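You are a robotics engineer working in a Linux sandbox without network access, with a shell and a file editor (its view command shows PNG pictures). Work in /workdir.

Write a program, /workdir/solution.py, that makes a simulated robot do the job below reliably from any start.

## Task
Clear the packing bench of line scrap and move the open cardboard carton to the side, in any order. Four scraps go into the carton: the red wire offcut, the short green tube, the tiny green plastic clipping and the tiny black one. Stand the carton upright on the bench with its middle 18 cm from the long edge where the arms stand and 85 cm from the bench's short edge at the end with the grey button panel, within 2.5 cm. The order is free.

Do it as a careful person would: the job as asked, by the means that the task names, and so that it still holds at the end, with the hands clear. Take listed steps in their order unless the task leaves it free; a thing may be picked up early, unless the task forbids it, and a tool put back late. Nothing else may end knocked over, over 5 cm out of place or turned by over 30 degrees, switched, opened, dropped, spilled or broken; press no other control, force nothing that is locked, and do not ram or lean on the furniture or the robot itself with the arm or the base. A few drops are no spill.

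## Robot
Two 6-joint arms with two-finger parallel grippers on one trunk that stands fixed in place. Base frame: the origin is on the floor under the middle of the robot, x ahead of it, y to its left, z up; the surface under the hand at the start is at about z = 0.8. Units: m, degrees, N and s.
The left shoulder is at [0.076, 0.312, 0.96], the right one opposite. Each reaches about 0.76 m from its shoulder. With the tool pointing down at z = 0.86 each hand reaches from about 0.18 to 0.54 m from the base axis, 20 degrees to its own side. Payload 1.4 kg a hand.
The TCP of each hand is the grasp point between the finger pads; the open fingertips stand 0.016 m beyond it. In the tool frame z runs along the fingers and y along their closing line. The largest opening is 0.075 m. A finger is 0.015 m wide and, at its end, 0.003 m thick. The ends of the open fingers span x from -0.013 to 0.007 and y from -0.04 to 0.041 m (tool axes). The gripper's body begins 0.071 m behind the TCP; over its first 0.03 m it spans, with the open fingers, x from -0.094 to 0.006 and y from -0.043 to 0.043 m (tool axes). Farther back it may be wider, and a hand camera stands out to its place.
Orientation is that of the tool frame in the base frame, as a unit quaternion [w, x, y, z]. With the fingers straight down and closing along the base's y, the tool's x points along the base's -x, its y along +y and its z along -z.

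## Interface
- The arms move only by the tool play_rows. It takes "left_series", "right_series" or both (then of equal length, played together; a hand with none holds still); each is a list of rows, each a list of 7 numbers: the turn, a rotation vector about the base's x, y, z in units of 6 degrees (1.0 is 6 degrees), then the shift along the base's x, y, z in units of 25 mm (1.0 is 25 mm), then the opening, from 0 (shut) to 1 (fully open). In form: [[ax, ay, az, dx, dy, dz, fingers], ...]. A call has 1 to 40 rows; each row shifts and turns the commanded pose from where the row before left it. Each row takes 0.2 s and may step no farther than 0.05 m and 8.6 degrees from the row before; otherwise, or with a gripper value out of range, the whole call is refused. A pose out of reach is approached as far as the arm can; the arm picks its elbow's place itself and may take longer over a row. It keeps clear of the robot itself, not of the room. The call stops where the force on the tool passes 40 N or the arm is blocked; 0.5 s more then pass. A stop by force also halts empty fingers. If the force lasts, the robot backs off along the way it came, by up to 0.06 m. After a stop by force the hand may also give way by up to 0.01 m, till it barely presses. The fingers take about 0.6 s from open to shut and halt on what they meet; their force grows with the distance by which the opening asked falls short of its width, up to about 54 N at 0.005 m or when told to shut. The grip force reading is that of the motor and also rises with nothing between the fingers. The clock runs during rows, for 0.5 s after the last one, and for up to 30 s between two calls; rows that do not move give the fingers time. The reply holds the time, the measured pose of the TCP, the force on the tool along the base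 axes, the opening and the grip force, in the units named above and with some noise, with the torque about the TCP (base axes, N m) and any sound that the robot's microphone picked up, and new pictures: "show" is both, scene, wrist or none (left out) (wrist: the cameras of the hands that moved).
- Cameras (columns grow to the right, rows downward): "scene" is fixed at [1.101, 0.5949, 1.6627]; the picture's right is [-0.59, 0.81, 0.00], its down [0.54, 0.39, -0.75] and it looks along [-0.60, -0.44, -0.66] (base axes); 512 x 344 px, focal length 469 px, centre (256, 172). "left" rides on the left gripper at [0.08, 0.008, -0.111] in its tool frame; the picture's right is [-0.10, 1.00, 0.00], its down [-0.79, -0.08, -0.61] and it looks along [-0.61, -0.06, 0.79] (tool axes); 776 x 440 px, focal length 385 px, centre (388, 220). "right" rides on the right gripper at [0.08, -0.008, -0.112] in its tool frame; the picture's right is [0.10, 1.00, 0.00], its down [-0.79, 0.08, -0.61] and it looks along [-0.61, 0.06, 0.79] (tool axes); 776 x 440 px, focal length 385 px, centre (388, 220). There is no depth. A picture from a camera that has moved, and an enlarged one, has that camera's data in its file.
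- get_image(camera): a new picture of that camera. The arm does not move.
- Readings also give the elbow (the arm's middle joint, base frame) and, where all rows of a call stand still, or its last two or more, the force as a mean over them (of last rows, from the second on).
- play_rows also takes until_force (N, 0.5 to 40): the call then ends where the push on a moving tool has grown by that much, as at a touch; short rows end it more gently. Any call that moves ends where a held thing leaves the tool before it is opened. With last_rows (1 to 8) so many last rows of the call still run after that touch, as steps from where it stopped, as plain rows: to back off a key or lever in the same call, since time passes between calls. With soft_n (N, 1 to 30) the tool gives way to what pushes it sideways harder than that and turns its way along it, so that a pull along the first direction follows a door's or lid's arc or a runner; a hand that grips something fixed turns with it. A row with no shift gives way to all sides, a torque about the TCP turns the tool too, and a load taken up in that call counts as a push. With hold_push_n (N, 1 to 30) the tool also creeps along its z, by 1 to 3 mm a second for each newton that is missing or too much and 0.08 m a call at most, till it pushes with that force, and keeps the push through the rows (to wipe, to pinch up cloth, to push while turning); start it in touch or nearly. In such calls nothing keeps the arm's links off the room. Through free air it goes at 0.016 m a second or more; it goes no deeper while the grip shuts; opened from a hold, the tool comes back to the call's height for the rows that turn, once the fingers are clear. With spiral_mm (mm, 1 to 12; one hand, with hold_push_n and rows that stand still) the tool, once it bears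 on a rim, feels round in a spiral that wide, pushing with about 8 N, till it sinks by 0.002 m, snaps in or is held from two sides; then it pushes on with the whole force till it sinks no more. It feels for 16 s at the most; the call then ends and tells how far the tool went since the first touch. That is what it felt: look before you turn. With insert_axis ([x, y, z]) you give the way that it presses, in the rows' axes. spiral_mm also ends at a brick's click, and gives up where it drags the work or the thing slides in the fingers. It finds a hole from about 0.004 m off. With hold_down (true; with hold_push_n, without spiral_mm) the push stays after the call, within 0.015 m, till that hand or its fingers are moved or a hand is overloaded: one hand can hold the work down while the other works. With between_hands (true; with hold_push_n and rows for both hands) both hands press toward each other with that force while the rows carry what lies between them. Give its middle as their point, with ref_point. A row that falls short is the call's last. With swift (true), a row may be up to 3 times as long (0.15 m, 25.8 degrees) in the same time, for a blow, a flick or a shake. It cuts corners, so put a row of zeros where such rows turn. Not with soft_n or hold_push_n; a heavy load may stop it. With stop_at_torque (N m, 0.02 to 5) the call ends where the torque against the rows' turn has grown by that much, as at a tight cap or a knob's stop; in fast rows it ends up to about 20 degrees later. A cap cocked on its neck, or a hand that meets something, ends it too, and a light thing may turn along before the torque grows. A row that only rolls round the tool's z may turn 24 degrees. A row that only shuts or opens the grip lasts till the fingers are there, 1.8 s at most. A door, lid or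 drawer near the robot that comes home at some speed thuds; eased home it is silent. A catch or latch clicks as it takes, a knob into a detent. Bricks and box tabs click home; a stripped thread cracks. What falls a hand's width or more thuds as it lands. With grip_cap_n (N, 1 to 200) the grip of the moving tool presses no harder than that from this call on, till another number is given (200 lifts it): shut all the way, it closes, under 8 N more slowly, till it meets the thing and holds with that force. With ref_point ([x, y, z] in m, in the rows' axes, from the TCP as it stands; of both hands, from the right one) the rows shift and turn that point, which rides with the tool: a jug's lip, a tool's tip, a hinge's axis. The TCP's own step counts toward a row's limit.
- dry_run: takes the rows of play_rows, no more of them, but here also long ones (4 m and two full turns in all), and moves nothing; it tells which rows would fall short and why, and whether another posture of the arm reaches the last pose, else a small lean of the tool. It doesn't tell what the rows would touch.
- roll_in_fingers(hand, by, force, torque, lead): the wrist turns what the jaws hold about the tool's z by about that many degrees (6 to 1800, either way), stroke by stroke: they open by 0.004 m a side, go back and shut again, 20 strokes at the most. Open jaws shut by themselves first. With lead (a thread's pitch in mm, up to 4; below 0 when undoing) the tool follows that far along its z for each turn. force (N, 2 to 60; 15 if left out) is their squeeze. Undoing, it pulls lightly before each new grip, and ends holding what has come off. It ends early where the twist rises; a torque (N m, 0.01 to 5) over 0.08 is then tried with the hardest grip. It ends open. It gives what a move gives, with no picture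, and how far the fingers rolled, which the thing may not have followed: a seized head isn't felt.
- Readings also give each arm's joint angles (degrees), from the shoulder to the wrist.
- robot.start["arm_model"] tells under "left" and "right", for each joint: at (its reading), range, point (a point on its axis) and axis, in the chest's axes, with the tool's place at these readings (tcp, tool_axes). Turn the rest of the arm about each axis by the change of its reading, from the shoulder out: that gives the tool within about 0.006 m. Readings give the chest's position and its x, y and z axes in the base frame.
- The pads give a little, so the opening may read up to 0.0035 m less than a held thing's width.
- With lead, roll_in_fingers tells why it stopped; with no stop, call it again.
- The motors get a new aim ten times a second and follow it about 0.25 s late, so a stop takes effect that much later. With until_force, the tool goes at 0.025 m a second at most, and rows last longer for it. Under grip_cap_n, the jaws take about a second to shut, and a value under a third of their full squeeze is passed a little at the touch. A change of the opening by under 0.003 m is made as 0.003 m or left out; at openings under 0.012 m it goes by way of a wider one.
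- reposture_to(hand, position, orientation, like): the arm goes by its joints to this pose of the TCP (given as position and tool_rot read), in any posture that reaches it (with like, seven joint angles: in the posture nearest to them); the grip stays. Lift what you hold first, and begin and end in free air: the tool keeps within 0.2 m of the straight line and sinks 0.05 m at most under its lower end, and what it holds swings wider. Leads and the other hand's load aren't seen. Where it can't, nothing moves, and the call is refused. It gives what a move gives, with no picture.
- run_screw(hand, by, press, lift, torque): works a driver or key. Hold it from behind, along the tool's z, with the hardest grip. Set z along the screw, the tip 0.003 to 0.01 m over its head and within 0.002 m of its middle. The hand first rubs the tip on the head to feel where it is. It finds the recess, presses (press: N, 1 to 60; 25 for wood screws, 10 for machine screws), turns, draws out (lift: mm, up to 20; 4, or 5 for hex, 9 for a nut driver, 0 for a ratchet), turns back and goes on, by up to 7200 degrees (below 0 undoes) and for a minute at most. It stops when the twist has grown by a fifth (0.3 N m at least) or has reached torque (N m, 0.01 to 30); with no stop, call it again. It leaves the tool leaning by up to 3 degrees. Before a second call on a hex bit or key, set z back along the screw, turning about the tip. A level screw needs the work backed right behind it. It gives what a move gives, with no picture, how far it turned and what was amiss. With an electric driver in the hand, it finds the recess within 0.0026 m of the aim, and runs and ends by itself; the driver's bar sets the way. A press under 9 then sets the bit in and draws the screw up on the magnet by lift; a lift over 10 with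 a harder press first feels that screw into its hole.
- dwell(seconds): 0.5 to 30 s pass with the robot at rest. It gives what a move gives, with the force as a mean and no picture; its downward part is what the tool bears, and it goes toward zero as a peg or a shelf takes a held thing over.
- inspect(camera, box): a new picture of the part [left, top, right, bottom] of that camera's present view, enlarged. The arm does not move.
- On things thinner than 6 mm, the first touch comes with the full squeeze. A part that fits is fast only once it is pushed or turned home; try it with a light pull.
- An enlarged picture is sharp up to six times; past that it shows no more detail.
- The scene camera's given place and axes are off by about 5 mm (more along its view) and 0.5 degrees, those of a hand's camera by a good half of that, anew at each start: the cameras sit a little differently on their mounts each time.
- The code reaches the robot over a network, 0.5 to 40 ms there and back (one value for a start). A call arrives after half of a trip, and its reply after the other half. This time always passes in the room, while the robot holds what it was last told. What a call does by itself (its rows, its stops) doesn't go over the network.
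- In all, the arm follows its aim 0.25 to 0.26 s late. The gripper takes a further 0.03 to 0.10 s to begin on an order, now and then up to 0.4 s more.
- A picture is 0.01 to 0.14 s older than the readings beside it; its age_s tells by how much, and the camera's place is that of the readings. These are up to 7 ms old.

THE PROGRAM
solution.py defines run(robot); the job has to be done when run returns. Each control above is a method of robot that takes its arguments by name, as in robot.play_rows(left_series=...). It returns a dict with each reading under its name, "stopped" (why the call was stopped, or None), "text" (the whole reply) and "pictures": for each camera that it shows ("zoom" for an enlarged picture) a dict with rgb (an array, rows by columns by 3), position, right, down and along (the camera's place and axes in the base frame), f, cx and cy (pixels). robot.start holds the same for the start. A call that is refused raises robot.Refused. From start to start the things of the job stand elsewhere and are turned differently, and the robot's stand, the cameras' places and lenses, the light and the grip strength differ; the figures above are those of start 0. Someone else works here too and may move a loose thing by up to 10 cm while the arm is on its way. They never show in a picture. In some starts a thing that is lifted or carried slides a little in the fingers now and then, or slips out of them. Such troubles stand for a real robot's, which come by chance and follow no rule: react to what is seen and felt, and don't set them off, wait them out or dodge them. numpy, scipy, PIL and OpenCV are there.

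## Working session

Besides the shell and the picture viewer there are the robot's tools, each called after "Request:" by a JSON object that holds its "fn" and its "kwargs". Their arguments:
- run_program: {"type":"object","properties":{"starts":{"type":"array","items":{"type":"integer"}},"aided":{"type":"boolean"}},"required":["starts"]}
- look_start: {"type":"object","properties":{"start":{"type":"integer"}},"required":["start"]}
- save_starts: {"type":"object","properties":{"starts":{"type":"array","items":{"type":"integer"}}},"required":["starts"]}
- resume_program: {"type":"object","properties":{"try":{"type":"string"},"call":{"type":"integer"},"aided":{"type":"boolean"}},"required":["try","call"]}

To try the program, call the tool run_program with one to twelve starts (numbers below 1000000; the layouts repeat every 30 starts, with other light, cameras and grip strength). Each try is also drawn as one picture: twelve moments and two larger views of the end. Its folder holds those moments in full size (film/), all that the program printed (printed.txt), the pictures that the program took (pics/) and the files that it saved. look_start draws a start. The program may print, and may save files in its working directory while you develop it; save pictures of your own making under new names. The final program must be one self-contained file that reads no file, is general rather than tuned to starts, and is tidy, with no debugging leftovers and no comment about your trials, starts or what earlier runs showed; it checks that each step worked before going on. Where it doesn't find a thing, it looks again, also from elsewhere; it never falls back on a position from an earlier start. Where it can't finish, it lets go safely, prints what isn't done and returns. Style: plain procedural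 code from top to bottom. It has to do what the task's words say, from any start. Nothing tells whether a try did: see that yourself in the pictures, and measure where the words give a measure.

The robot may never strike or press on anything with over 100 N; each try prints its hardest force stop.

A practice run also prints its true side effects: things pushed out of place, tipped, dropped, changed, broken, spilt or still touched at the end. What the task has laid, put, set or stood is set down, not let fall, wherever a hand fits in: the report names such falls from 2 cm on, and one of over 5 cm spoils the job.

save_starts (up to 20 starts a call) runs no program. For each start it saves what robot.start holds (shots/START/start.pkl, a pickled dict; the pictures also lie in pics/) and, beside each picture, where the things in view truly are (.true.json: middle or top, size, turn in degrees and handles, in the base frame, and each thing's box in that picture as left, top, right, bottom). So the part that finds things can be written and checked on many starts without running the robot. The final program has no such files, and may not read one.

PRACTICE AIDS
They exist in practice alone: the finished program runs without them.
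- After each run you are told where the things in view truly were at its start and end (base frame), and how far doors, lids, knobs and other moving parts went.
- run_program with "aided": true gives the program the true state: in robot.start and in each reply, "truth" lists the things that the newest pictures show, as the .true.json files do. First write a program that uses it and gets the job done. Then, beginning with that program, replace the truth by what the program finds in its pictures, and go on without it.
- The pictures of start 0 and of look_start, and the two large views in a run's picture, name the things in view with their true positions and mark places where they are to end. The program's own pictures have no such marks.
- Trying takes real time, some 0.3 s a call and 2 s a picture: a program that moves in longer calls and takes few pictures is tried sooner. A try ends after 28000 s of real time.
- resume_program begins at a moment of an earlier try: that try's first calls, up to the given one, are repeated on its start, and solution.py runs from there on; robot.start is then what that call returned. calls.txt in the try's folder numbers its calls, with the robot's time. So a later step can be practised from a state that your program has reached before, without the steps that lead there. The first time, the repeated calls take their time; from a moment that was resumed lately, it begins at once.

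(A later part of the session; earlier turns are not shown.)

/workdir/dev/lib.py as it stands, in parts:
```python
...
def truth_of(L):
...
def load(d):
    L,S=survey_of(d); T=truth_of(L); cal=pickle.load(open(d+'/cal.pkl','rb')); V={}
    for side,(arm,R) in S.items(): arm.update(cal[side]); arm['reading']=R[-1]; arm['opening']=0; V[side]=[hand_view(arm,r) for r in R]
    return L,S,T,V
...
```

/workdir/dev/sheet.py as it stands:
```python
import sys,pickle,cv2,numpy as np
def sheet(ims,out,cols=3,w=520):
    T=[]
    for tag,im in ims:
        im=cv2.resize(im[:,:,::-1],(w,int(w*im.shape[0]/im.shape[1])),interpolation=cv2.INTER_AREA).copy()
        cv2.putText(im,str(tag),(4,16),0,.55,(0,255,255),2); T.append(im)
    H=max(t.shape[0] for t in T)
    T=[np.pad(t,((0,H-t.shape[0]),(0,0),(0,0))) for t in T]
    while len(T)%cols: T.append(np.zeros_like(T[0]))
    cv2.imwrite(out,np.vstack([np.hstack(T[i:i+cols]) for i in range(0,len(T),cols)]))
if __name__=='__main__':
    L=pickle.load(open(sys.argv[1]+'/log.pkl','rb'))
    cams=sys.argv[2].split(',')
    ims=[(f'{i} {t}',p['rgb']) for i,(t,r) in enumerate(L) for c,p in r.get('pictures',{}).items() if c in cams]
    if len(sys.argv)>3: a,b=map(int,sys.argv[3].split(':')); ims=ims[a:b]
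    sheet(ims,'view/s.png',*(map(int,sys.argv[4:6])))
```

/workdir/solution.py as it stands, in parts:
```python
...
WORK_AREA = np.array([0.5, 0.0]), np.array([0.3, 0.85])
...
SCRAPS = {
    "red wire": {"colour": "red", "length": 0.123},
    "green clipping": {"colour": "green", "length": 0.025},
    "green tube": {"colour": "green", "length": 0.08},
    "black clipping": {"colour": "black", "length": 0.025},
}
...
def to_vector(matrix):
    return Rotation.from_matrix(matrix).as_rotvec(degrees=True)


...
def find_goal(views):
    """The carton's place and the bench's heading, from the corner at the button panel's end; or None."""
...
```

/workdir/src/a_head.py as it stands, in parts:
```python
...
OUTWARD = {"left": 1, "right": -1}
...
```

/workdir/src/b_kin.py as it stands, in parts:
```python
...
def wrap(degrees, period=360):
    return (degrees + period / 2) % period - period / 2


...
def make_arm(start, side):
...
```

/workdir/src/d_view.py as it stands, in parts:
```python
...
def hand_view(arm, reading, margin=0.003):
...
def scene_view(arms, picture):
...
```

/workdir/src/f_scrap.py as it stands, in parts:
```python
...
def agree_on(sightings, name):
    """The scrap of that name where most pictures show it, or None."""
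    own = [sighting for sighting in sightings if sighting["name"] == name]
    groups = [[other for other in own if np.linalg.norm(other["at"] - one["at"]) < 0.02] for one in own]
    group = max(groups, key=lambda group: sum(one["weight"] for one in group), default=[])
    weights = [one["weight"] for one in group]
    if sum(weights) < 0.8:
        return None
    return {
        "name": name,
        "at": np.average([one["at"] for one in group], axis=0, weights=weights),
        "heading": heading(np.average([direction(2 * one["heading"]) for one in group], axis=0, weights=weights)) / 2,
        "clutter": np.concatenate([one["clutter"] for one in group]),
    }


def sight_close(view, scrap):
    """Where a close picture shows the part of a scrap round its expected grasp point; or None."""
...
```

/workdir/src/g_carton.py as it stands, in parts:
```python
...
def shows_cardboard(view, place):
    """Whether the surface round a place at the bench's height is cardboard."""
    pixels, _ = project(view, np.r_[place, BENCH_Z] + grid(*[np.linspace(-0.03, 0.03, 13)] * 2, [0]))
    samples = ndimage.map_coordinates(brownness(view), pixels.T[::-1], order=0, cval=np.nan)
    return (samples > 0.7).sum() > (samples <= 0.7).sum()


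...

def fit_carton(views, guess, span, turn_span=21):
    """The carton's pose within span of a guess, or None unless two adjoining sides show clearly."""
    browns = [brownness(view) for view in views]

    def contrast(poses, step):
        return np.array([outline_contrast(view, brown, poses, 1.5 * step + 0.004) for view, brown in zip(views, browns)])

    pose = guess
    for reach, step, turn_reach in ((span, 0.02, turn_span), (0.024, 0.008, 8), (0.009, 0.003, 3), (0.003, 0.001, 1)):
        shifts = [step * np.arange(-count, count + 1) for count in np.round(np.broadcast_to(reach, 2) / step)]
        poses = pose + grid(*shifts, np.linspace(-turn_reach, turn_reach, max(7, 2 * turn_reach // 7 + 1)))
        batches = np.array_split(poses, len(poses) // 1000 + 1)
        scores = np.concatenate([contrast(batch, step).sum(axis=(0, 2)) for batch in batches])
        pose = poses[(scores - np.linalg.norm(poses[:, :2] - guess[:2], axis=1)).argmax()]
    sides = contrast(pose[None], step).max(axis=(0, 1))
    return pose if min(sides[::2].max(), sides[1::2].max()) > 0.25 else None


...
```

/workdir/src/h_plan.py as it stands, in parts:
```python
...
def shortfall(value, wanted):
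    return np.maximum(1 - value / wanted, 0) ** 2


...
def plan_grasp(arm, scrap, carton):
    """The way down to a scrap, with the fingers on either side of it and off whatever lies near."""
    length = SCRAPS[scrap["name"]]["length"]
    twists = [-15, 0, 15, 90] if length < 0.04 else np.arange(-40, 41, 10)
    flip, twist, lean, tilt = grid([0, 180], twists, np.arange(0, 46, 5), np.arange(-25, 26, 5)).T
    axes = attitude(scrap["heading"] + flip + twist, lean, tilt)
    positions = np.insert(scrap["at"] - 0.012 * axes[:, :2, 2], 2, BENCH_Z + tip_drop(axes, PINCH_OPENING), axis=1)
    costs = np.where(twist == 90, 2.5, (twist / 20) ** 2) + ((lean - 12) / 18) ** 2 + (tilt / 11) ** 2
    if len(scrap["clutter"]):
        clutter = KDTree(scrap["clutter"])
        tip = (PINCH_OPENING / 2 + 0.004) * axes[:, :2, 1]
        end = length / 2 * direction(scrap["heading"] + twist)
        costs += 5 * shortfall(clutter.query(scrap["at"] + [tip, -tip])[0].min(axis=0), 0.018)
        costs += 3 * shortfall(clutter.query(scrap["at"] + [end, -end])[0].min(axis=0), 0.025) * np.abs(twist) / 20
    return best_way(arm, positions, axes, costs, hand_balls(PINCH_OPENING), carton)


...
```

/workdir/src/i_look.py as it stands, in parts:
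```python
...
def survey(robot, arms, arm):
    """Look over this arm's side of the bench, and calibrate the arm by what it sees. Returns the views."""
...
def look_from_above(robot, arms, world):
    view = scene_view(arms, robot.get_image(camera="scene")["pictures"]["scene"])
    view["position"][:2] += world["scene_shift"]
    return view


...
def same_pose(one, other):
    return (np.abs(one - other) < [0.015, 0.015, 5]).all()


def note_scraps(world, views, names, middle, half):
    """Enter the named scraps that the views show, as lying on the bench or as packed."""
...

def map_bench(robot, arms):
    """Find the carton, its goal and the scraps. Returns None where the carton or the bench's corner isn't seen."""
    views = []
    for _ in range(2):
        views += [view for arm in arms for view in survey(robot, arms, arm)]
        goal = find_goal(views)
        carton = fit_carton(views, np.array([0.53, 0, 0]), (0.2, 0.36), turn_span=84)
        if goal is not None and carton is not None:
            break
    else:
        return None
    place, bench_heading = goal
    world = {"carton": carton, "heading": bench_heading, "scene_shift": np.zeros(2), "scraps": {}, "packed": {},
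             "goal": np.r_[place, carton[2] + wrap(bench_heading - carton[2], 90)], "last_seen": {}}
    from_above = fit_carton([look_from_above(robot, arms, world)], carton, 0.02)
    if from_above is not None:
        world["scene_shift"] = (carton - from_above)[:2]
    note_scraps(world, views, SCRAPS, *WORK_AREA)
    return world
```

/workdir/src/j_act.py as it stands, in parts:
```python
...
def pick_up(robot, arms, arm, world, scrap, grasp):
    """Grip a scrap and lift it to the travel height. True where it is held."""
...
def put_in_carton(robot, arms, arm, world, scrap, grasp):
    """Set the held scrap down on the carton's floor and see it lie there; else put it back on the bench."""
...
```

```bash
cd /workdir && cat src/j_act.py dev/harness.py
```

```text
# ---------------------------------------------------------------- handling

def come_above(robot, arms, arm, world, way):
    """Go to the top of a way down. True where the hand got there and the carton still stands as planned."""
    planned, opening = world["carton"], arm["opening"]
    if not (make_ready(robot, arms, arm) and move(robot, arm, way[-1:], show="wrist")):
        return False
    pose = fit_carton([hand_view(arm, arm["reading"]), look_from_above(robot, arms, world)], planned, 0.14)
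    if pose is not None and same_pose(pose, planned):
        return True
    measure_carton(robot, arms, arm, world)
    arm["opening"] = opening
    return same_pose(world["carton"], planned) and move(robot, arm, way[-1:])


def slide_carton(robot, arms, world, plan, target):
    """Pinch the carton's wall, slide the carton along the bench, let go and measure where it stands."""
    arm = plan["arm"]
    arm["opening"] = FULL_OPENING
    if come_above(robot, arms, arm, world, plan["way"]) and move(robot, arm, plan["way"][-2::-1], speed=0.01):
        settle(robot, arm, plan["places"][0])
        set_fingers(robot, arm, 0.0, grip_cap_n=CARTON_GRIP)
        if is_holding(arm) and move(robot, arm, plan["slide"][1:], speed=0.012):
            settle(robot, arm, plan["places"][-1])
            world["carton"] = target
        set_fingers(robot, arm, FULL_OPENING)
    return measure_carton(robot, arms, arm, world)


def bring_carton(robot, arms, world, target, within):
    """Slide the carton till it is measured near a target pose; each slide widens "near" by a fifth."""
    for slides in range(6):
        carton = world["carton"]
        if np.linalg.norm(carton[:2] - target[:2]) < within * (1 + slides / 5):
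            return
        for share in (1, 0.75, 0.5, 0.25):
            stop = carton + share * (target - carton)
            plans = [plan for plan in (plan_slide(arm, carton, stop) for arm in arms) if plan]
            if plans:
                break
        if not plans or not slide_carton(robot, arms, world, min(plans, key=lambda plan: plan["cost"]), stop):
            return


def touch_down(robot, arm, position, axes):
    """Lower the hand onto the surface expected at a pose. True where it has come to rest about there."""
    if not move(robot, arm, [inverse(arm, position + [0, 0, 0.008], axes)], speed=0.008):
        return False
    stalls = 0
    for _ in range(16):
        before = true_pose(arm)[0] - position
        correction = -0.6 * before[:2] * (before[2] > 0.002 and stalls < 2)
        if not send(robot, arm, [np.r_[0, 0, 0, np.clip(correction, -0.005, 0.005), -0.003]]):
            return False
        height = true_pose(arm)[0][2] - position[2]
        stalls = stalls + 1 if before[2] - height < 0.0008 else 0
        if height < -0.008 or stalls >= (1 if height < 0.001 else 2 if height < 0.004 else 5):
            break
    return height < 0.015


def pick_up(robot, arms, arm, world, scrap, grasp):
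    """Grip a scrap and lift it to the travel height. True where it is held."""
    arm["opening"] = PINCH_OPENING
    if not come_above(robot, arms, arm, world, grasp["way"]):
        return False
    if not move(robot, arm, grasp["way"][-2:0:-1], speed=0.025, show="wrist"):
        return False
    seen = sight_close(hand_view(arm, arm["reading"]), scrap)
    if not seen or np.linalg.norm(seen["at"] - scrap["at"]) > 0.015:
        return False
    if abs(wrap(seen["heading"] - scrap["heading"], 180)) > 25:
        return False
    if not touch_down(robot, arm, grasp["position"] + np.r_[seen["at"] - scrap["at"], 0], grasp["axes"]):
        return False
    # Tilted fingers rise off the bench as they shut, so the hand has to sink by as much.
    sink = tip_drop(grasp["axes"], PINCH_OPENING) - tip_drop(grasp["axes"], 0.01)
    if sink > 0.002:
        send(robot, arm, [[0, 0, 0, 0, 0, -sink]])
    set_fingers(robot, arm, 0.0, grip_cap_n=SCRAP_GRIP)
    if not is_holding(arm):
        let_go(robot, arm)
        return False
    move(robot, arm, grasp["way"][1:], speed=0.025)
    return is_holding(arm)


def let_go(robot, arm):
    """Ease the fingers' push on what they stand on, and open them a little."""
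    send(robot, arm, [[0, 0, 0, 0, 0, 0.005]])
    set_fingers(robot, arm, RELEASE_OPENING)


def set_down(robot, arm, plan):
    """From the top of a way down, set the held scrap down. True where it has been let go at the bottom."""
    if move(robot, arm, plan["way"][-2:0:-1], speed=0.02) and touch_down(robot, arm, plan["position"], plan["axes"]):
        let_go(robot, arm)
        return True
    return False


def put_in_carton(robot, arms, arm, world, scrap, grasp):
    """Set the held scrap down on the carton's floor and see it lie there; else put it back on the bench."""
    name = scrap["name"]
    held = held_ends(scrap, grasp["axes"])
    for _ in range(4):
        drop = plan_drop(arm, held, world["carton"], world["packed"].values())
        if not drop:
            break
        if come_above(robot, arms, arm, world, drop["way"]) and set_down(robot, arm, drop):
            ends = drop["position"] + held @ drop["axes"].T
            laid = {"name": name, "at": ends.mean(axis=0)[:2], "heading": heading(ends[0] - ends[1])}
            world["last_seen"][name] = laid["at"]
            if move(robot, arm, drop["way"][1:2], speed=0.01, show="wrist"):
                view = hand_view(arm, arm["reading"])
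                if sight_close(view, laid) and shows_cardboard(view, laid["at"]):
                    world["packed"][name] = in_carton_frame(scrap_line(laid), world["carton"])
                move(robot, arm, drop["way"][2:], speed=0.025)
            return
        if not is_holding(arm):
            world["last_seen"][name] = true_pose(arm)[0][:2]
            return
    if make_ready(robot, arms, arm) and move(robot, arm, grasp["way"][-1:]):
        set_down(robot, arm, grasp)
    set_fingers(robot, arm, RELEASE_OPENING)


def pack_scrap(robot, arms, world, name):
    """One try at moving a scrap from the bench into the carton."""
    scrap = world["scraps"][name]
    world["last_seen"][name] = scrap["at"]
    arm = nearest_arm(arms, scrap["at"])
    place = choose_place(arm, world, [one for one in world["scraps"].values() if nearest_arm(arms, one["at"]) is arm])
    bring_carton(robot, arms, world, place, 0.02)
    grasp = plan_grasp(arm, scrap, world["carton"])
    if grasp and pick_up(robot, arms, arm, world, scrap, grasp):
        put_in_carton(robot, arms, arm, world, scrap, grasp)
    del world["scraps"][name]


def place_carton(robot, arms, world):
    """Stand the carton at its goal and take the hands away. Returns the distance left, or None where it isn't seen."""
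    arm = nearest_arm(arms, world["carton"])
    for _ in range(3):
        if not measure_carton(robot, arms, arm, world):
            return None
        bring_carton(robot, arms, world, world["goal"], 0.008)
        for one in arms:
            park(robot, one)
        pose = fit_carton([look_from_above(robot, arms, world)], world["carton"], 0.14)
        if pose is None or same_pose(pose, world["carton"]):
            break
    return np.linalg.norm(world["carton"][:2] - world["goal"][:2])


def do_job(robot, arms):
    """Returns a list of what isn't done."""
    for arm in arms:
        lift_clear(robot, arm)
    world = map_bench(robot, arms)
    if world is None:
        return ["the carton or the bench's corner wasn't found, so nothing was moved"]
    for _ in range(2):
        for name in SCRAPS:
            for _ in range(5):
                if name not in world["scraps"] and name not in world["packed"]:
                    search_scrap(robot, arms, world, name)
                if name not in world["scraps"]:
                    break
                pack_scrap(robot, arms, world, name)
        miss = place_carton(robot, arms, world)
        undone = [f"the {name} isn't seen in the carton" for name in SCRAPS if name not in world["packed"]]
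        if miss is None or miss > TOLERANCE:
            undone.append("the carton isn't seen at its place")
        if not undone:
            break
    return undone


def run(robot):
    arms = [make_arm(robot.start, side) for side in OUTWARD]
    try:
        undone = do_job(robot, arms)
    except robot.Refused as refusal:
        undone = [f"the job was broken off, as a call was refused ({refusal})"]
        for arm in arms:
            set_fingers(robot, arm, PINCH_OPENING)
            lift_clear(robot, arm)
    if undone:
        print("Not done: " + "; ".join(undone) + ".")
    else:
        print("Done: the four scraps lie in the carton, and the carton stands at its place.")


# ---- development harness
import pickle as _pickle, time as _time, sys as _sys
_LOG=[]; _NOTES=[]
class _Proxy:
    def __init__(self,robot):
        self._r=robot; self.start=robot.start; self.Refused=robot.Refused; _LOG.append(('start',robot.start))
    def __getattr__(self,name):
        def f(**kw):
            r=getattr(self._r,name)(**kw)
            fr=_sys._getframe(1); names=[]
            while fr and fr.f_code.co_name!='run': names.append(fr.f_code.co_name); fr=fr.f_back
            r2=dict(r); r2['kw']=kw; r2.pop('text',None)
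            _LOG.append(('/'.join(n for n in names[::-1] if n not in('send','<listcomp>'))[-60:],r2))
            if 'out of reach' in r.get('text',''): print(len(_LOG)-1,'[reach]',_LOG[-1][0][-40:],[v for k,v in r.items() if 'out of reach' in k])
            if r.get('stopped'): print(len(_LOG)-1,'[stopped]',_LOG[-1][0][-40:],r['stopped'][:110])
            return r
        return f
def _spy(name):
    g=globals(); f=g[name]
    def w(*a,**k):
        r=f(*a,**k); c=_sys._getframe(1).f_code.co_name
        if c not in('cost',):
            import copy
            _NOTES.append((len(_LOG)-1,name,c,copy.deepcopy({x:y for x,y in r.items() if x!='arm'} if isinstance(r,dict) else r),{x:a[0][x] for x in('side','offsets','sag','mount')} if name=='calibrate' else None))
        return r
    w.__name__=name; g[name]=w
for _n in('calibrate','find_goal','fit_carton','agree_on','sight_close','plan_grasp','plan_drop','choose_place','same_pose','shows_cardboard'): _spy(_n)
_run=run
def run(robot):
    try: _run(_Proxy(robot))
    finally:
        _pickle.dump(_LOG,open('log.pkl','wb')); _pickle.dump(_NOTES,open('notes.pkl','wb'))
```

```bash
cd /workdir && cat dev/lib.py dev/t24.py dev/chk.py dev/ev.py dev/t26.py; ls runs | tail -30; ls runs/$(ls runs | tail -1); du -sh runs; df -h /workdir | tail -1; nproc; free -g
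```

```text
import glob,pickle,sys,json
exec(''.join(open(f).read() for f in sorted(glob.glob('/workdir/src/*.py'))))
np.set_printoptions(linewidth=200,suppress=True,precision=3)
sys.path.insert(0,'/workdir/dev')
from sheet import sheet
def truth_of(L):
    T={}
    for t,r in L:
        for x in r.get('truth',[]):
            n=x['name']; c=x.get('centre')
            if n.startswith('red'): T['red wire']=x
            elif n.startswith('green'): T['green tube']=x
            elif n.startswith('plastic'): T['green clipping' if c[1]>-.1 else 'black clipping']=x
            elif n.startswith('open'): T['carton']=x
            elif n=='pen': T['off']=np.array(c[:2])-[.63,.5]
    return T
def survey_of(d):
    L=pickle.load(open(d+'/log.pkl','rb')); out={}
    for side in('left','right'):
        arm=make_arm(L[0][1],side); R=[r for t,r in L[1:] if side in r.get('pictures',{}) and 'scene' not in r['pictures']][:13]
        out[side]=(arm,R)
    return L,out

def load(d):
    L,S=survey_of(d); T=truth_of(L); cal=pickle.load(open(d+'/cal.pkl','rb')); V={}
    for side,(arm,R) in S.items(): arm.update(cal[side]); arm['reading']=R[-1]; arm['opening']=0; V[side]=[hand_view(arm,r) for r in R]
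    return L,S,T,V
def draw_carton(v,pose):
    im=v['rgb'].copy(); im[v['blind']]//=2
    for o,z in OUTLINE:
        c=np.array([[1,1],[1,-1],[-1,-1],[-1,1],[1,1]])*(CARTON_HALF+o); c=c@turn('z',pose[2])[:2,:2].T+pose[:2]
        for a,b in zip(c,c[1:]):
            px,dp=project(v,np.c_[np.linspace(a,b,40),np.full(40,z)])
            for p in px[dp>.02]:
                if abs(p).max()<2000: cv2.circle(im,tuple(np.round(p).astype(int).tolist()),1,(0,255,255),-1)
    return im
exec(open('/workdir/dev/lib.py').read())
for d in sorted(sum((glob.glob(p) for p in sys.argv[1:]),[])):
    L=pickle.load(open(d+'/log.pkl','rb')); N=pickle.load(open(d+'/notes.pkl','rb'))
    T0=truth_of(L[:30]); off=T0['off']
    goal=[r for j,n,c,r,e in N if n=='find_goal'][-1]
    print(d[5:],'goal err',((goal[0]-[.5,-.15]-off)*1e3).round(1),round(goal[1],1))
    out=[]
    for j,n,c,r,e in N:
        if n=='fit_carton' and c in('map_bench','measure_carton') and r is not None:
            t=truth_of(L[:j+1])['carton']
            out.append(f"{c[:3]}{((r[:2]-t['centre'][:2])*1e3).round().astype(int)}")
    print('    fit err',' '.join(out))
    t=truth_of(L)['carton']; print('    final',((np.array(t['centre'][:2])-[.5,-.15]-off)*1e3).round(), t['yaw'])
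# compact verdict + timeline of unusual events for aided runs
exec(open('/workdir/dev/lib.py').read())
from collections import Counter
for d in sorted(sum((glob.glob(p) for p in sys.argv[1:]),[])):
    try: L=pickle.load(open(d+'/log.pkl','rb')); N=pickle.load(open(d+'/notes.pkl','rb'))
    except Exception as e: print(d,'no log'); continue
    ev=[]
    for j,n,c,r,e in N:
        if n in('same_pose','shows_cardboard') and not r: ev.append(f'{j}:not-{n[:7]}')
        if n=='sight_close' and not r: ev.append(f'{j}:nosight-{c[:4]}')
        if n=='agree_on' and (not r or j>32): ev.append(f'{j}:agree-{bool(r)}')
        if n=='fit_carton' and r is None: ev.append(f'{j}:nofit-{c[:5]}')
        if n in('plan_grasp','plan_drop') and (not r or r['cost']>3.5): ev.append(f"{j}:{n[5:]}-{r and round(r['cost'],1)}")
    slides=sum(t.endswith('slide_carton/set_fingers') for t,r in L)//2
    grips=[round(r[[k for k in r['kw'] if k.endswith('series')][0][:-6]+'gripper_width']*1e3,1) for t,r in L if t.endswith('pick_up/set_fingers')]
    F=max(np.linalg.norm(r[s+'_contact_force']) for t,r in L if 'left_position' in r for s in OUTWARD)
    cal=[r for j,n,c,r,e in N if n=='calibrate']
    print(d[5:],'cal',cal,'slides',slides,'grips',grips,'F %.0f'%F,' '.join(ev))
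# true places of scraps around a call
import pickle,sys,numpy as np
L=pickle.load(open(sys.argv[1]+'/log.pkl','rb')); a,b=map(int,sys.argv[2].split(':')); last=None
for i in range(a,b):
    cur=[(x['name'][:5],x['centre'],x['yaw'],x['tilt']) for x in L[i][1].get('truth',[]) if x['name'].startswith(tuple(sys.argv[3].split(',')))]
    if cur and cur!=last: print(i,L[i][0][-22:],str(cur).replace("'",'')); last=cur
# replay the check after each drop, and the cardboard test at each pick (must be False)
exec(open('/workdir/dev/lib.py').read())
for d in sorted(sum((glob.glob(p) for p in sys.argv[1:]),[])):
    try: L=pickle.load(open(d+'/log.pkl','rb')); N=pickle.load(open(d+'/notes.pkl','rb'))
    except Exception: continue
    arms={s:make_arm(L[0][1],s) for s in OUTWARD}; out=[]; k=0
    for j,n,c,res,extra in N:
        if extra: arms[extra['side']].update(extra)
        if n=='plan_drop' and res: drop=res
        if n=='sight_close':
            side=list(L[j][1]['pictures'])[0]; v=hand_view(arms[side],L[j][1])
            if c=='pick_up':
                if res: out.append('b%d'%shows_cardboard(v,res['at'])); last=res
            else:
                at=(drop['position']+drop['axes'][:,2]*.012)[:2]; name=list(SCRAPS)[min(k,3)]; k+=1
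                out.append('c%d%d'%(shows_cardboard(v,at),bool(sight_close(v,{'name':name,'at':at,'heading':heading(drop['axes'][:,0])}))))
    print(d[5:],' '.join(out))
010_start2
010_start23
010_start24
010_start25
010_start27
010_start4
010_start9
011_start2
011_start27
011_start31
011_start33
011_start35
011_start36
011_start38
011_start40
011_start41
011_start43
011_start44
011_start45
012_start2
012_start32
012_start46
012_start47
012_start48
012_start50
012_start51
012_start52
012_start56
012_start58
012_start59
calls.txt
film
film.png
log.pkl
notes.pkl
pics
printed.txt
solution.py
4.1G	runs
/dev/vda        252G  5.6G   76G   7% /
2
               total        used        free      shared  buff/cache   available
Mem:               3           0           1           0           2           3
Swap:              0           0           0
```

```bash
cd /workdir && cat > dev/t27.py <<'EOF'
# replay measure_carton: hand views only / scene only / both
exec(open('/workdir/dev/lib.py').read())
for d in sorted(sum((glob.glob(p) for p in sys.argv[1:]),[])):
    try: L=pickle.load(open(d+'/log.pkl','rb')); N=pickle.load(open(d+'/notes.pkl','rb'))
    except Exception: continue
    arms={s:make_arm(L[0][1],s) for s in OUTWARD}; out=[]
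    for j,n,c,res,extra in N:
        if extra: arms[extra['side']].update(extra)
        if n=='fit_carton' and c=='measure_carton' and res is not None:
            k=j-1; V=[]
            while 'look_at' in L[k][0] and L[k][1].get('pictures'):
                side=list(L[k][1]['pictures'])[0]; V.append(hand_view(arms[side],L[k][1])); k-=1
            for a in arms.values(): a['reading']=L[j-1][1]; a['opening']=L[j-1][1][a['side']+'_gripper_width']
            S=scene_view(list(arms.values()),L[j][1]['pictures']['scene'])
            t=truth_of(L[:j+1])['carton']; tp=np.r_[t['centre'][:2],t['yaw']]
            def e(p): return 'None' if p is None else '(%d %d %.1f)'%(*((p-tp)[:2]*1e3),wrap(p[2]-tp[2],90))
            out.append(f"{side[0]} was{e(res)} hand{e(fit_carton(V,res,0.04))} scene{e(fit_carton([S],res,0.04))}")
    print(d[5:],' | '.join(out[:3]))
EOF
python3 dev/t27.py 'runs/011*' 'runs/012*'
```

```text
011_start27 l was(4 2 0.0) hand(5 -9 0.7) scene(6 0 0.0) | l was(3 2 0.7) hand(5 -9 -0.3) scene(6 0 0.3) | r was(1 2 -0.3) hand(0 3 0.3) scene(6 0 -0.3)
011_start31 l was(2 2 0.0) hand(2 -1 0.0) scene(-12 -4 -0.3) | l was(2 1 -1.0) hand(2 1 -1.0) scene(-12 -5 -1.0) | r was(3 2 0.0) hand(2 4 0.0) scene(0 -5 0.3)
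011_start33 l was(0 0 -0.1) hand(1 0 -0.1) scene(-4 -4 -0.1) | r was(0 0 1.3) hand(0 11 0.6) scene(-4 -4 -0.4) | r was(0 2 -0.1) hand(0 5 0.3) scene(-15 -7 -0.7)
011_start35 r was(2 1 -0.3) hand(3 6 0.0) scene(-4 9 0.0) | r was(2 1 0.0) hand(2 1 0.0) scene(-4 9 -0.3) | r was(2 0 -0.3) hand(2 0 -0.3) scene(-4 9 -0.3)
011_start36 l was(0 1 -0.7) hand(0 1 -0.7) scene(0 0 -0.3) | r was(0 1 0.0) hand(0 1 0.0) scene(0 0 0.0) | r was(0 2 0.3) hand(0 3 0.0) scene(0 0 0.3)
011_start38 l was(5 2 -0.7) hand(5 1 -0.3) scene(3 10 -0.7) | r was(5 2 1.0) hand(5 1 1.0) scene(3 10 0.0) | r was(3 3 0.3) hand(4 4 0.7) scene(2 9 0.0)
011_start40 l was(0 -1 0.7) hand(1 11 0.4) scene(6 -2 0.1) | r was(1 0 -0.3) hand(2 1 -0.3) scene(6 -2 0.4)
011_start41 r was(2 0 0.0) hand(1 1 -0.7) scene(11 -2 0.3) | r was(2 0 0.0) hand(2 0 -0.3) scene(11 -2 0.7) | r was(0 0 -0.7) hand(0 0 -1.0) scene(11 -1 0.0)
011_start43 r was(0 2 0.3) hand(1 2 0.3) scene(-4 6 -0.3) | r was(2 2 0.3) hand(2 1 0.3) scene(-4 6 0.0) | r was(0 3 0.0) hand(0 2 -0.3) scene(-2 10 1.7)
011_start44 l was(0 -1 -0.7) hand(0 -1 -0.3) scene(15 4 2.3) | r was(1 0 0.0) hand(1 0 0.0) scene(22 17 0.0) | r was(1 4 0.3) hand(1 4 0.3) scene(23 12 0.3)
011_start45 l was(1 1 -0.9) hand(1 1 -0.9) scene(-2 9 -0.9) | l was(1 1 -0.9) hand(1 1 -1.3) scene(-2 9 -0.9) | r was(1 0 -0.3) hand(0 0 0.1) scene(0 8 -0.6)
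012_start2 r was(-1 -2 -0.5) hand(-1 -2 -0.5) scene(4 -6 0.1) | r was(-1 -2 -0.2) hand(0 -3 -0.5) scene(4 -6 0.1)
012_start32 r was(0 0 -0.3) hand(0 0 -0.7) scene(0 12 -0.3) | r was(0 -1 -0.3) hand(0 -2 -0.3) scene(0 12 -0.3)
012_start46 l was(-2 -1 -1.0) hand(-2 -2 -1.0) scene(-2 -4 0.0) | r was(-3 0 0.7) hand(-3 1 1.4) scene(-4 -5 0.4)
012_start47 l was(2 0 0.3) hand(2 0 0.3) scene(2 6 0.3) | r was(0 1 0.5) hand(0 2 0.5) scene(0 5 -0.2) | r was(0 0 -0.5) hand(0 0 -0.2) scene(-1 5 -1.2)
012_start48 r was(1 1 -1.3) hand(1 1 -0.9) scene(-5 -3 0.7) | r was(2 1 -1.3) hand(2 0 -0.9) scene(-5 -3 0.7)
012_start50 r was(-2 1 0.6) hand(-2 1 0.6) scene(13 0 -0.1) | r was(-1 2 0.6) hand(-1 0 0.6) scene(13 0 -0.1)
012_start51 l was(4 -1 0.3) hand(4 -4 1.3) scene(0 -5 -0.3) | r was(2 1 -1.0) hand(2 0 -1.0) scene(0 -5 -0.7) | r was(2 0 -1.0) hand(2 -1 -1.0) scene(0 -5 -1.0)
012_start52 l was(3 0 0.7) hand(3 3 1.1) scene(0 7 0.1) | r was(1 0 0.7) hand(0 6 2.7) scene(1 5 0.1) | r was(0 2 0.1) hand(0 2 0.1) scene(1 5 0.1)
012_start56 r was(1 1 -0.3) hand(1 1 -0.3) scene(3 12 -0.3) | r was(2 0 -0.3) hand(2 0 -0.3) scene(3 12 -0.7) | r was(1 0 -0.7) hand(1 0 -0.7) scene(3 13 -0.7)
012_start58 r was(-2 33 0.5) hand(-1 2 0.1) scene(-7 -9 0.1) | r was(-1 32 0.1) hand(-1 1 0.1) scene(-7 -10 0.1) | r was(-2 33 0.5) hand(-2 2 0.5) scene(-8 -9 0.1)
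012_start59 l was(1 0 0.7) hand(1 2 0.7) scene(7 2 0.3) | l was(2 1 1.0) hand(1 2 0.7) scene(7 2 0.3) | r was(1 -2 0.0) hand(1 -2 0.0) scene(7 2 0.3)
```

```bash
cd /workdir && python3 - <<'EOF'
import re
def sub(path, old, new):
    s=open(path).read(); assert s.count(old)==1,(path,old,s.count(old)); open(path,'w').write(s.replace(old,new))
sub('src/g_carton.py','(samples > 0.7).sum() > (samples <= 0.7).sum()','(samples > 0.45).sum() > (samples <= 0.45).sum()')
sub('src/g_carton.py','turn_span=21','turn_span=35')
s=open('src/i_look.py').read()
i=s.index('def map_bench')
s=s[:i]+'''def map_bench(robot, arms):
    """Find the carton, its goal and the scraps. Returns None where the carton or the bench's corner isn't seen."""
    world = {"scene_shift": np.zeros(2), "scraps": {}, "packed": {}, "last_seen": {}, "tries": []}
    for _ in range(3):
        before = look_from_above(robot, arms, world)
        views = [view for arm in arms for view in survey(robot, arms, arm)]
        after = look_from_above(robot, arms, world)
        goal = find_goal(views)
        carton = fit_carton(views, np.array([0.53, 0, 0]), (0.2, 0.36), turn_span=84)
        if goal is None or carton is None:
            continue
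        first, last = (fit_carton([view], carton, 0.14) for view in (before, after))
        if first is None or last is None:
            break
        # The hands' views tell the scene camera's error only if the carton has stood still meanwhile.
        if same_pose(first, last):
            world["scene_shift"] = np.clip(carton - last, -0.025, 0.025)[:2]
            break
    if goal is None or carton is None:
        return None
    place, bench_heading = goal
    world.update(carton=carton, heading=bench_heading, goal=np.r_[place, carton[2] + wrap(bench_heading - carton[2], 90)])
    note_scraps(world, views, SCRAPS, *WORK_AREA)
    return world
'''
open('src/i_look.py','w').write(s)
sub('src/f_scrap.py','''        "clutter": np.concatenate([one["clutter"] for one in group]),
''','''        "clutter": np.concatenate([one["clutter"] for one in group]),
        "tried": [],
''')
sub('src/h_plan.py','''    if len(scrap["clutter"]):
''','''    for tried in scrap["tried"]:
        costs += 2 * shortfall(np.linalg.norm(to_vector(axes @ tried.T), axis=1), 30)
    if len(scrap["clutter"]):
''')
sub('src/j_act.py','''    seen = sight_close(hand_view(arm, arm["reading"]), scrap)
''','''    # Glare can hide a scrap from close by. After a vain try, the fresh search that found it there again will do.
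    seen = sight_close(hand_view(arm, arm["reading"]), scrap) or (scrap if scrap["tried"] else None)
''')
sub('src/j_act.py','''    world["last_seen"][name] = scrap["at"]
    arm = nearest_arm''','''    world["last_seen"][name] = scrap["at"]
    scrap["tried"] = [axes for at, axes in world["tries"] if np.linalg.norm(at - scrap["at"]) < 0.015]
    arm = nearest_arm''')
sub('src/j_act.py','''    if grasp and pick_up(robot, arms, arm, world, scrap, grasp):
        put_in_carton(robot, arms, arm, world, scrap, grasp)
''','''    if grasp:
        world["tries"].append((scrap["at"], grasp["axes"]))
        if pick_up(robot, arms, arm, world, scrap, grasp):
            put_in_carton(robot, arms, arm, world, scrap, grasp)
''')
EOF
cat src/*.py dev/harness.py > solution.py; python3 -c "import ast;ast.parse(open('/workdir/solution.py').read())"; awk 'length>120{print FILENAME": "FNR": "length}' src/*.py
cat > dev/t28.py <<'EOF'
# scene-only fits: first picture vs picture after the survey
exec(open('/workdir/dev/lib.py').read())
for d in sorted(sum((glob.glob(p) for p in sys.argv[1:]),[])):
    try: L=pickle.load(open(d+'/log.pkl','rb')); N=pickle.load(open(d+'/notes.pkl','rb'))
    except Exception: continue
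    arms={s:make_arm(L[0][1],s) for s in OUTWARD}
    fits=[(j,r) for j,n,c,r,e in N if n=='fit_carton' and c=='map_bench']
    S=scene_view(list(arms.values()),L[0][1]['pictures']['scene'])
    p=fit_carton([S],fits[0][1],0.14)
    print(d[5:],fits[0][1],None if p is None else ((p-fits[-1][1])*[1e3,1e3,1]).round(1))
EOF
python3 dev/t28.py 'runs/011*' 'runs/012*'
```

```text
src/g_carton.py: 45: 121
src/h_plan.py: 189: 121
src/i_look.py: 146: 122
011_start27 [ 0.449  0.14  -2.667] [0.  0.  0.3]
011_start31 [0.45  0.051 0.   ] [1. 0. 0.]
011_start33 [0.576 0.023 0.667] [0. 0. 0.]
011_start35 [ 0.57  -0.052 -0.333] [0.  1.  0.3]
011_start36 [ 0.51   0.151 -0.333] [0. 0. 0.]
011_start38 [0.522 0.149 0.333] [0. 0. 0.]
011_start40 [0.51  0.151 0.667] [0. 0. 0.]
011_start41 [0.454 0.115 0.   ] [0. 0. 0.]
011_start43 [ 0.52  -0.064  0.   ] [ 0.  -1.   0.3]
011_start44 [ 0.531  0.019 -0.333] [10.  12.  -0.3]
011_start45 [0.506 0.107 0.   ] [0. 0. 0.]
012_start2 [0.549 0.038 0.   ] [0. 1. 0.]
012_start32 [0.547 0.039 0.333] [ 0. -1.  0.]
012_start46 [ 0.475  0.048 -0.333] [0. 0. 0.]
012_start47 [0.482 0.005 0.   ] [ 2.   2.  -1.3]
012_start48 [ 0.442  0.068 -0.667] [ 0.  0. -0.]
012_start50 [0.497 0.035 0.333] [0. 0. 0.]
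012_start51 [ 0.406  0.207 -0.667] [0. 1. 0.]
012_start52 [0.477 0.234 0.333] [0. 0. 0.]
012_start56 [0.519 0.007 0.   ] [0.  1.  0.3]
012_start58 [ 0.513  0.003 -0.667] [-49.   34.    1.7]
012_start59 [0.484 0.131 0.333] [ 2.   0.  -1.7]
```

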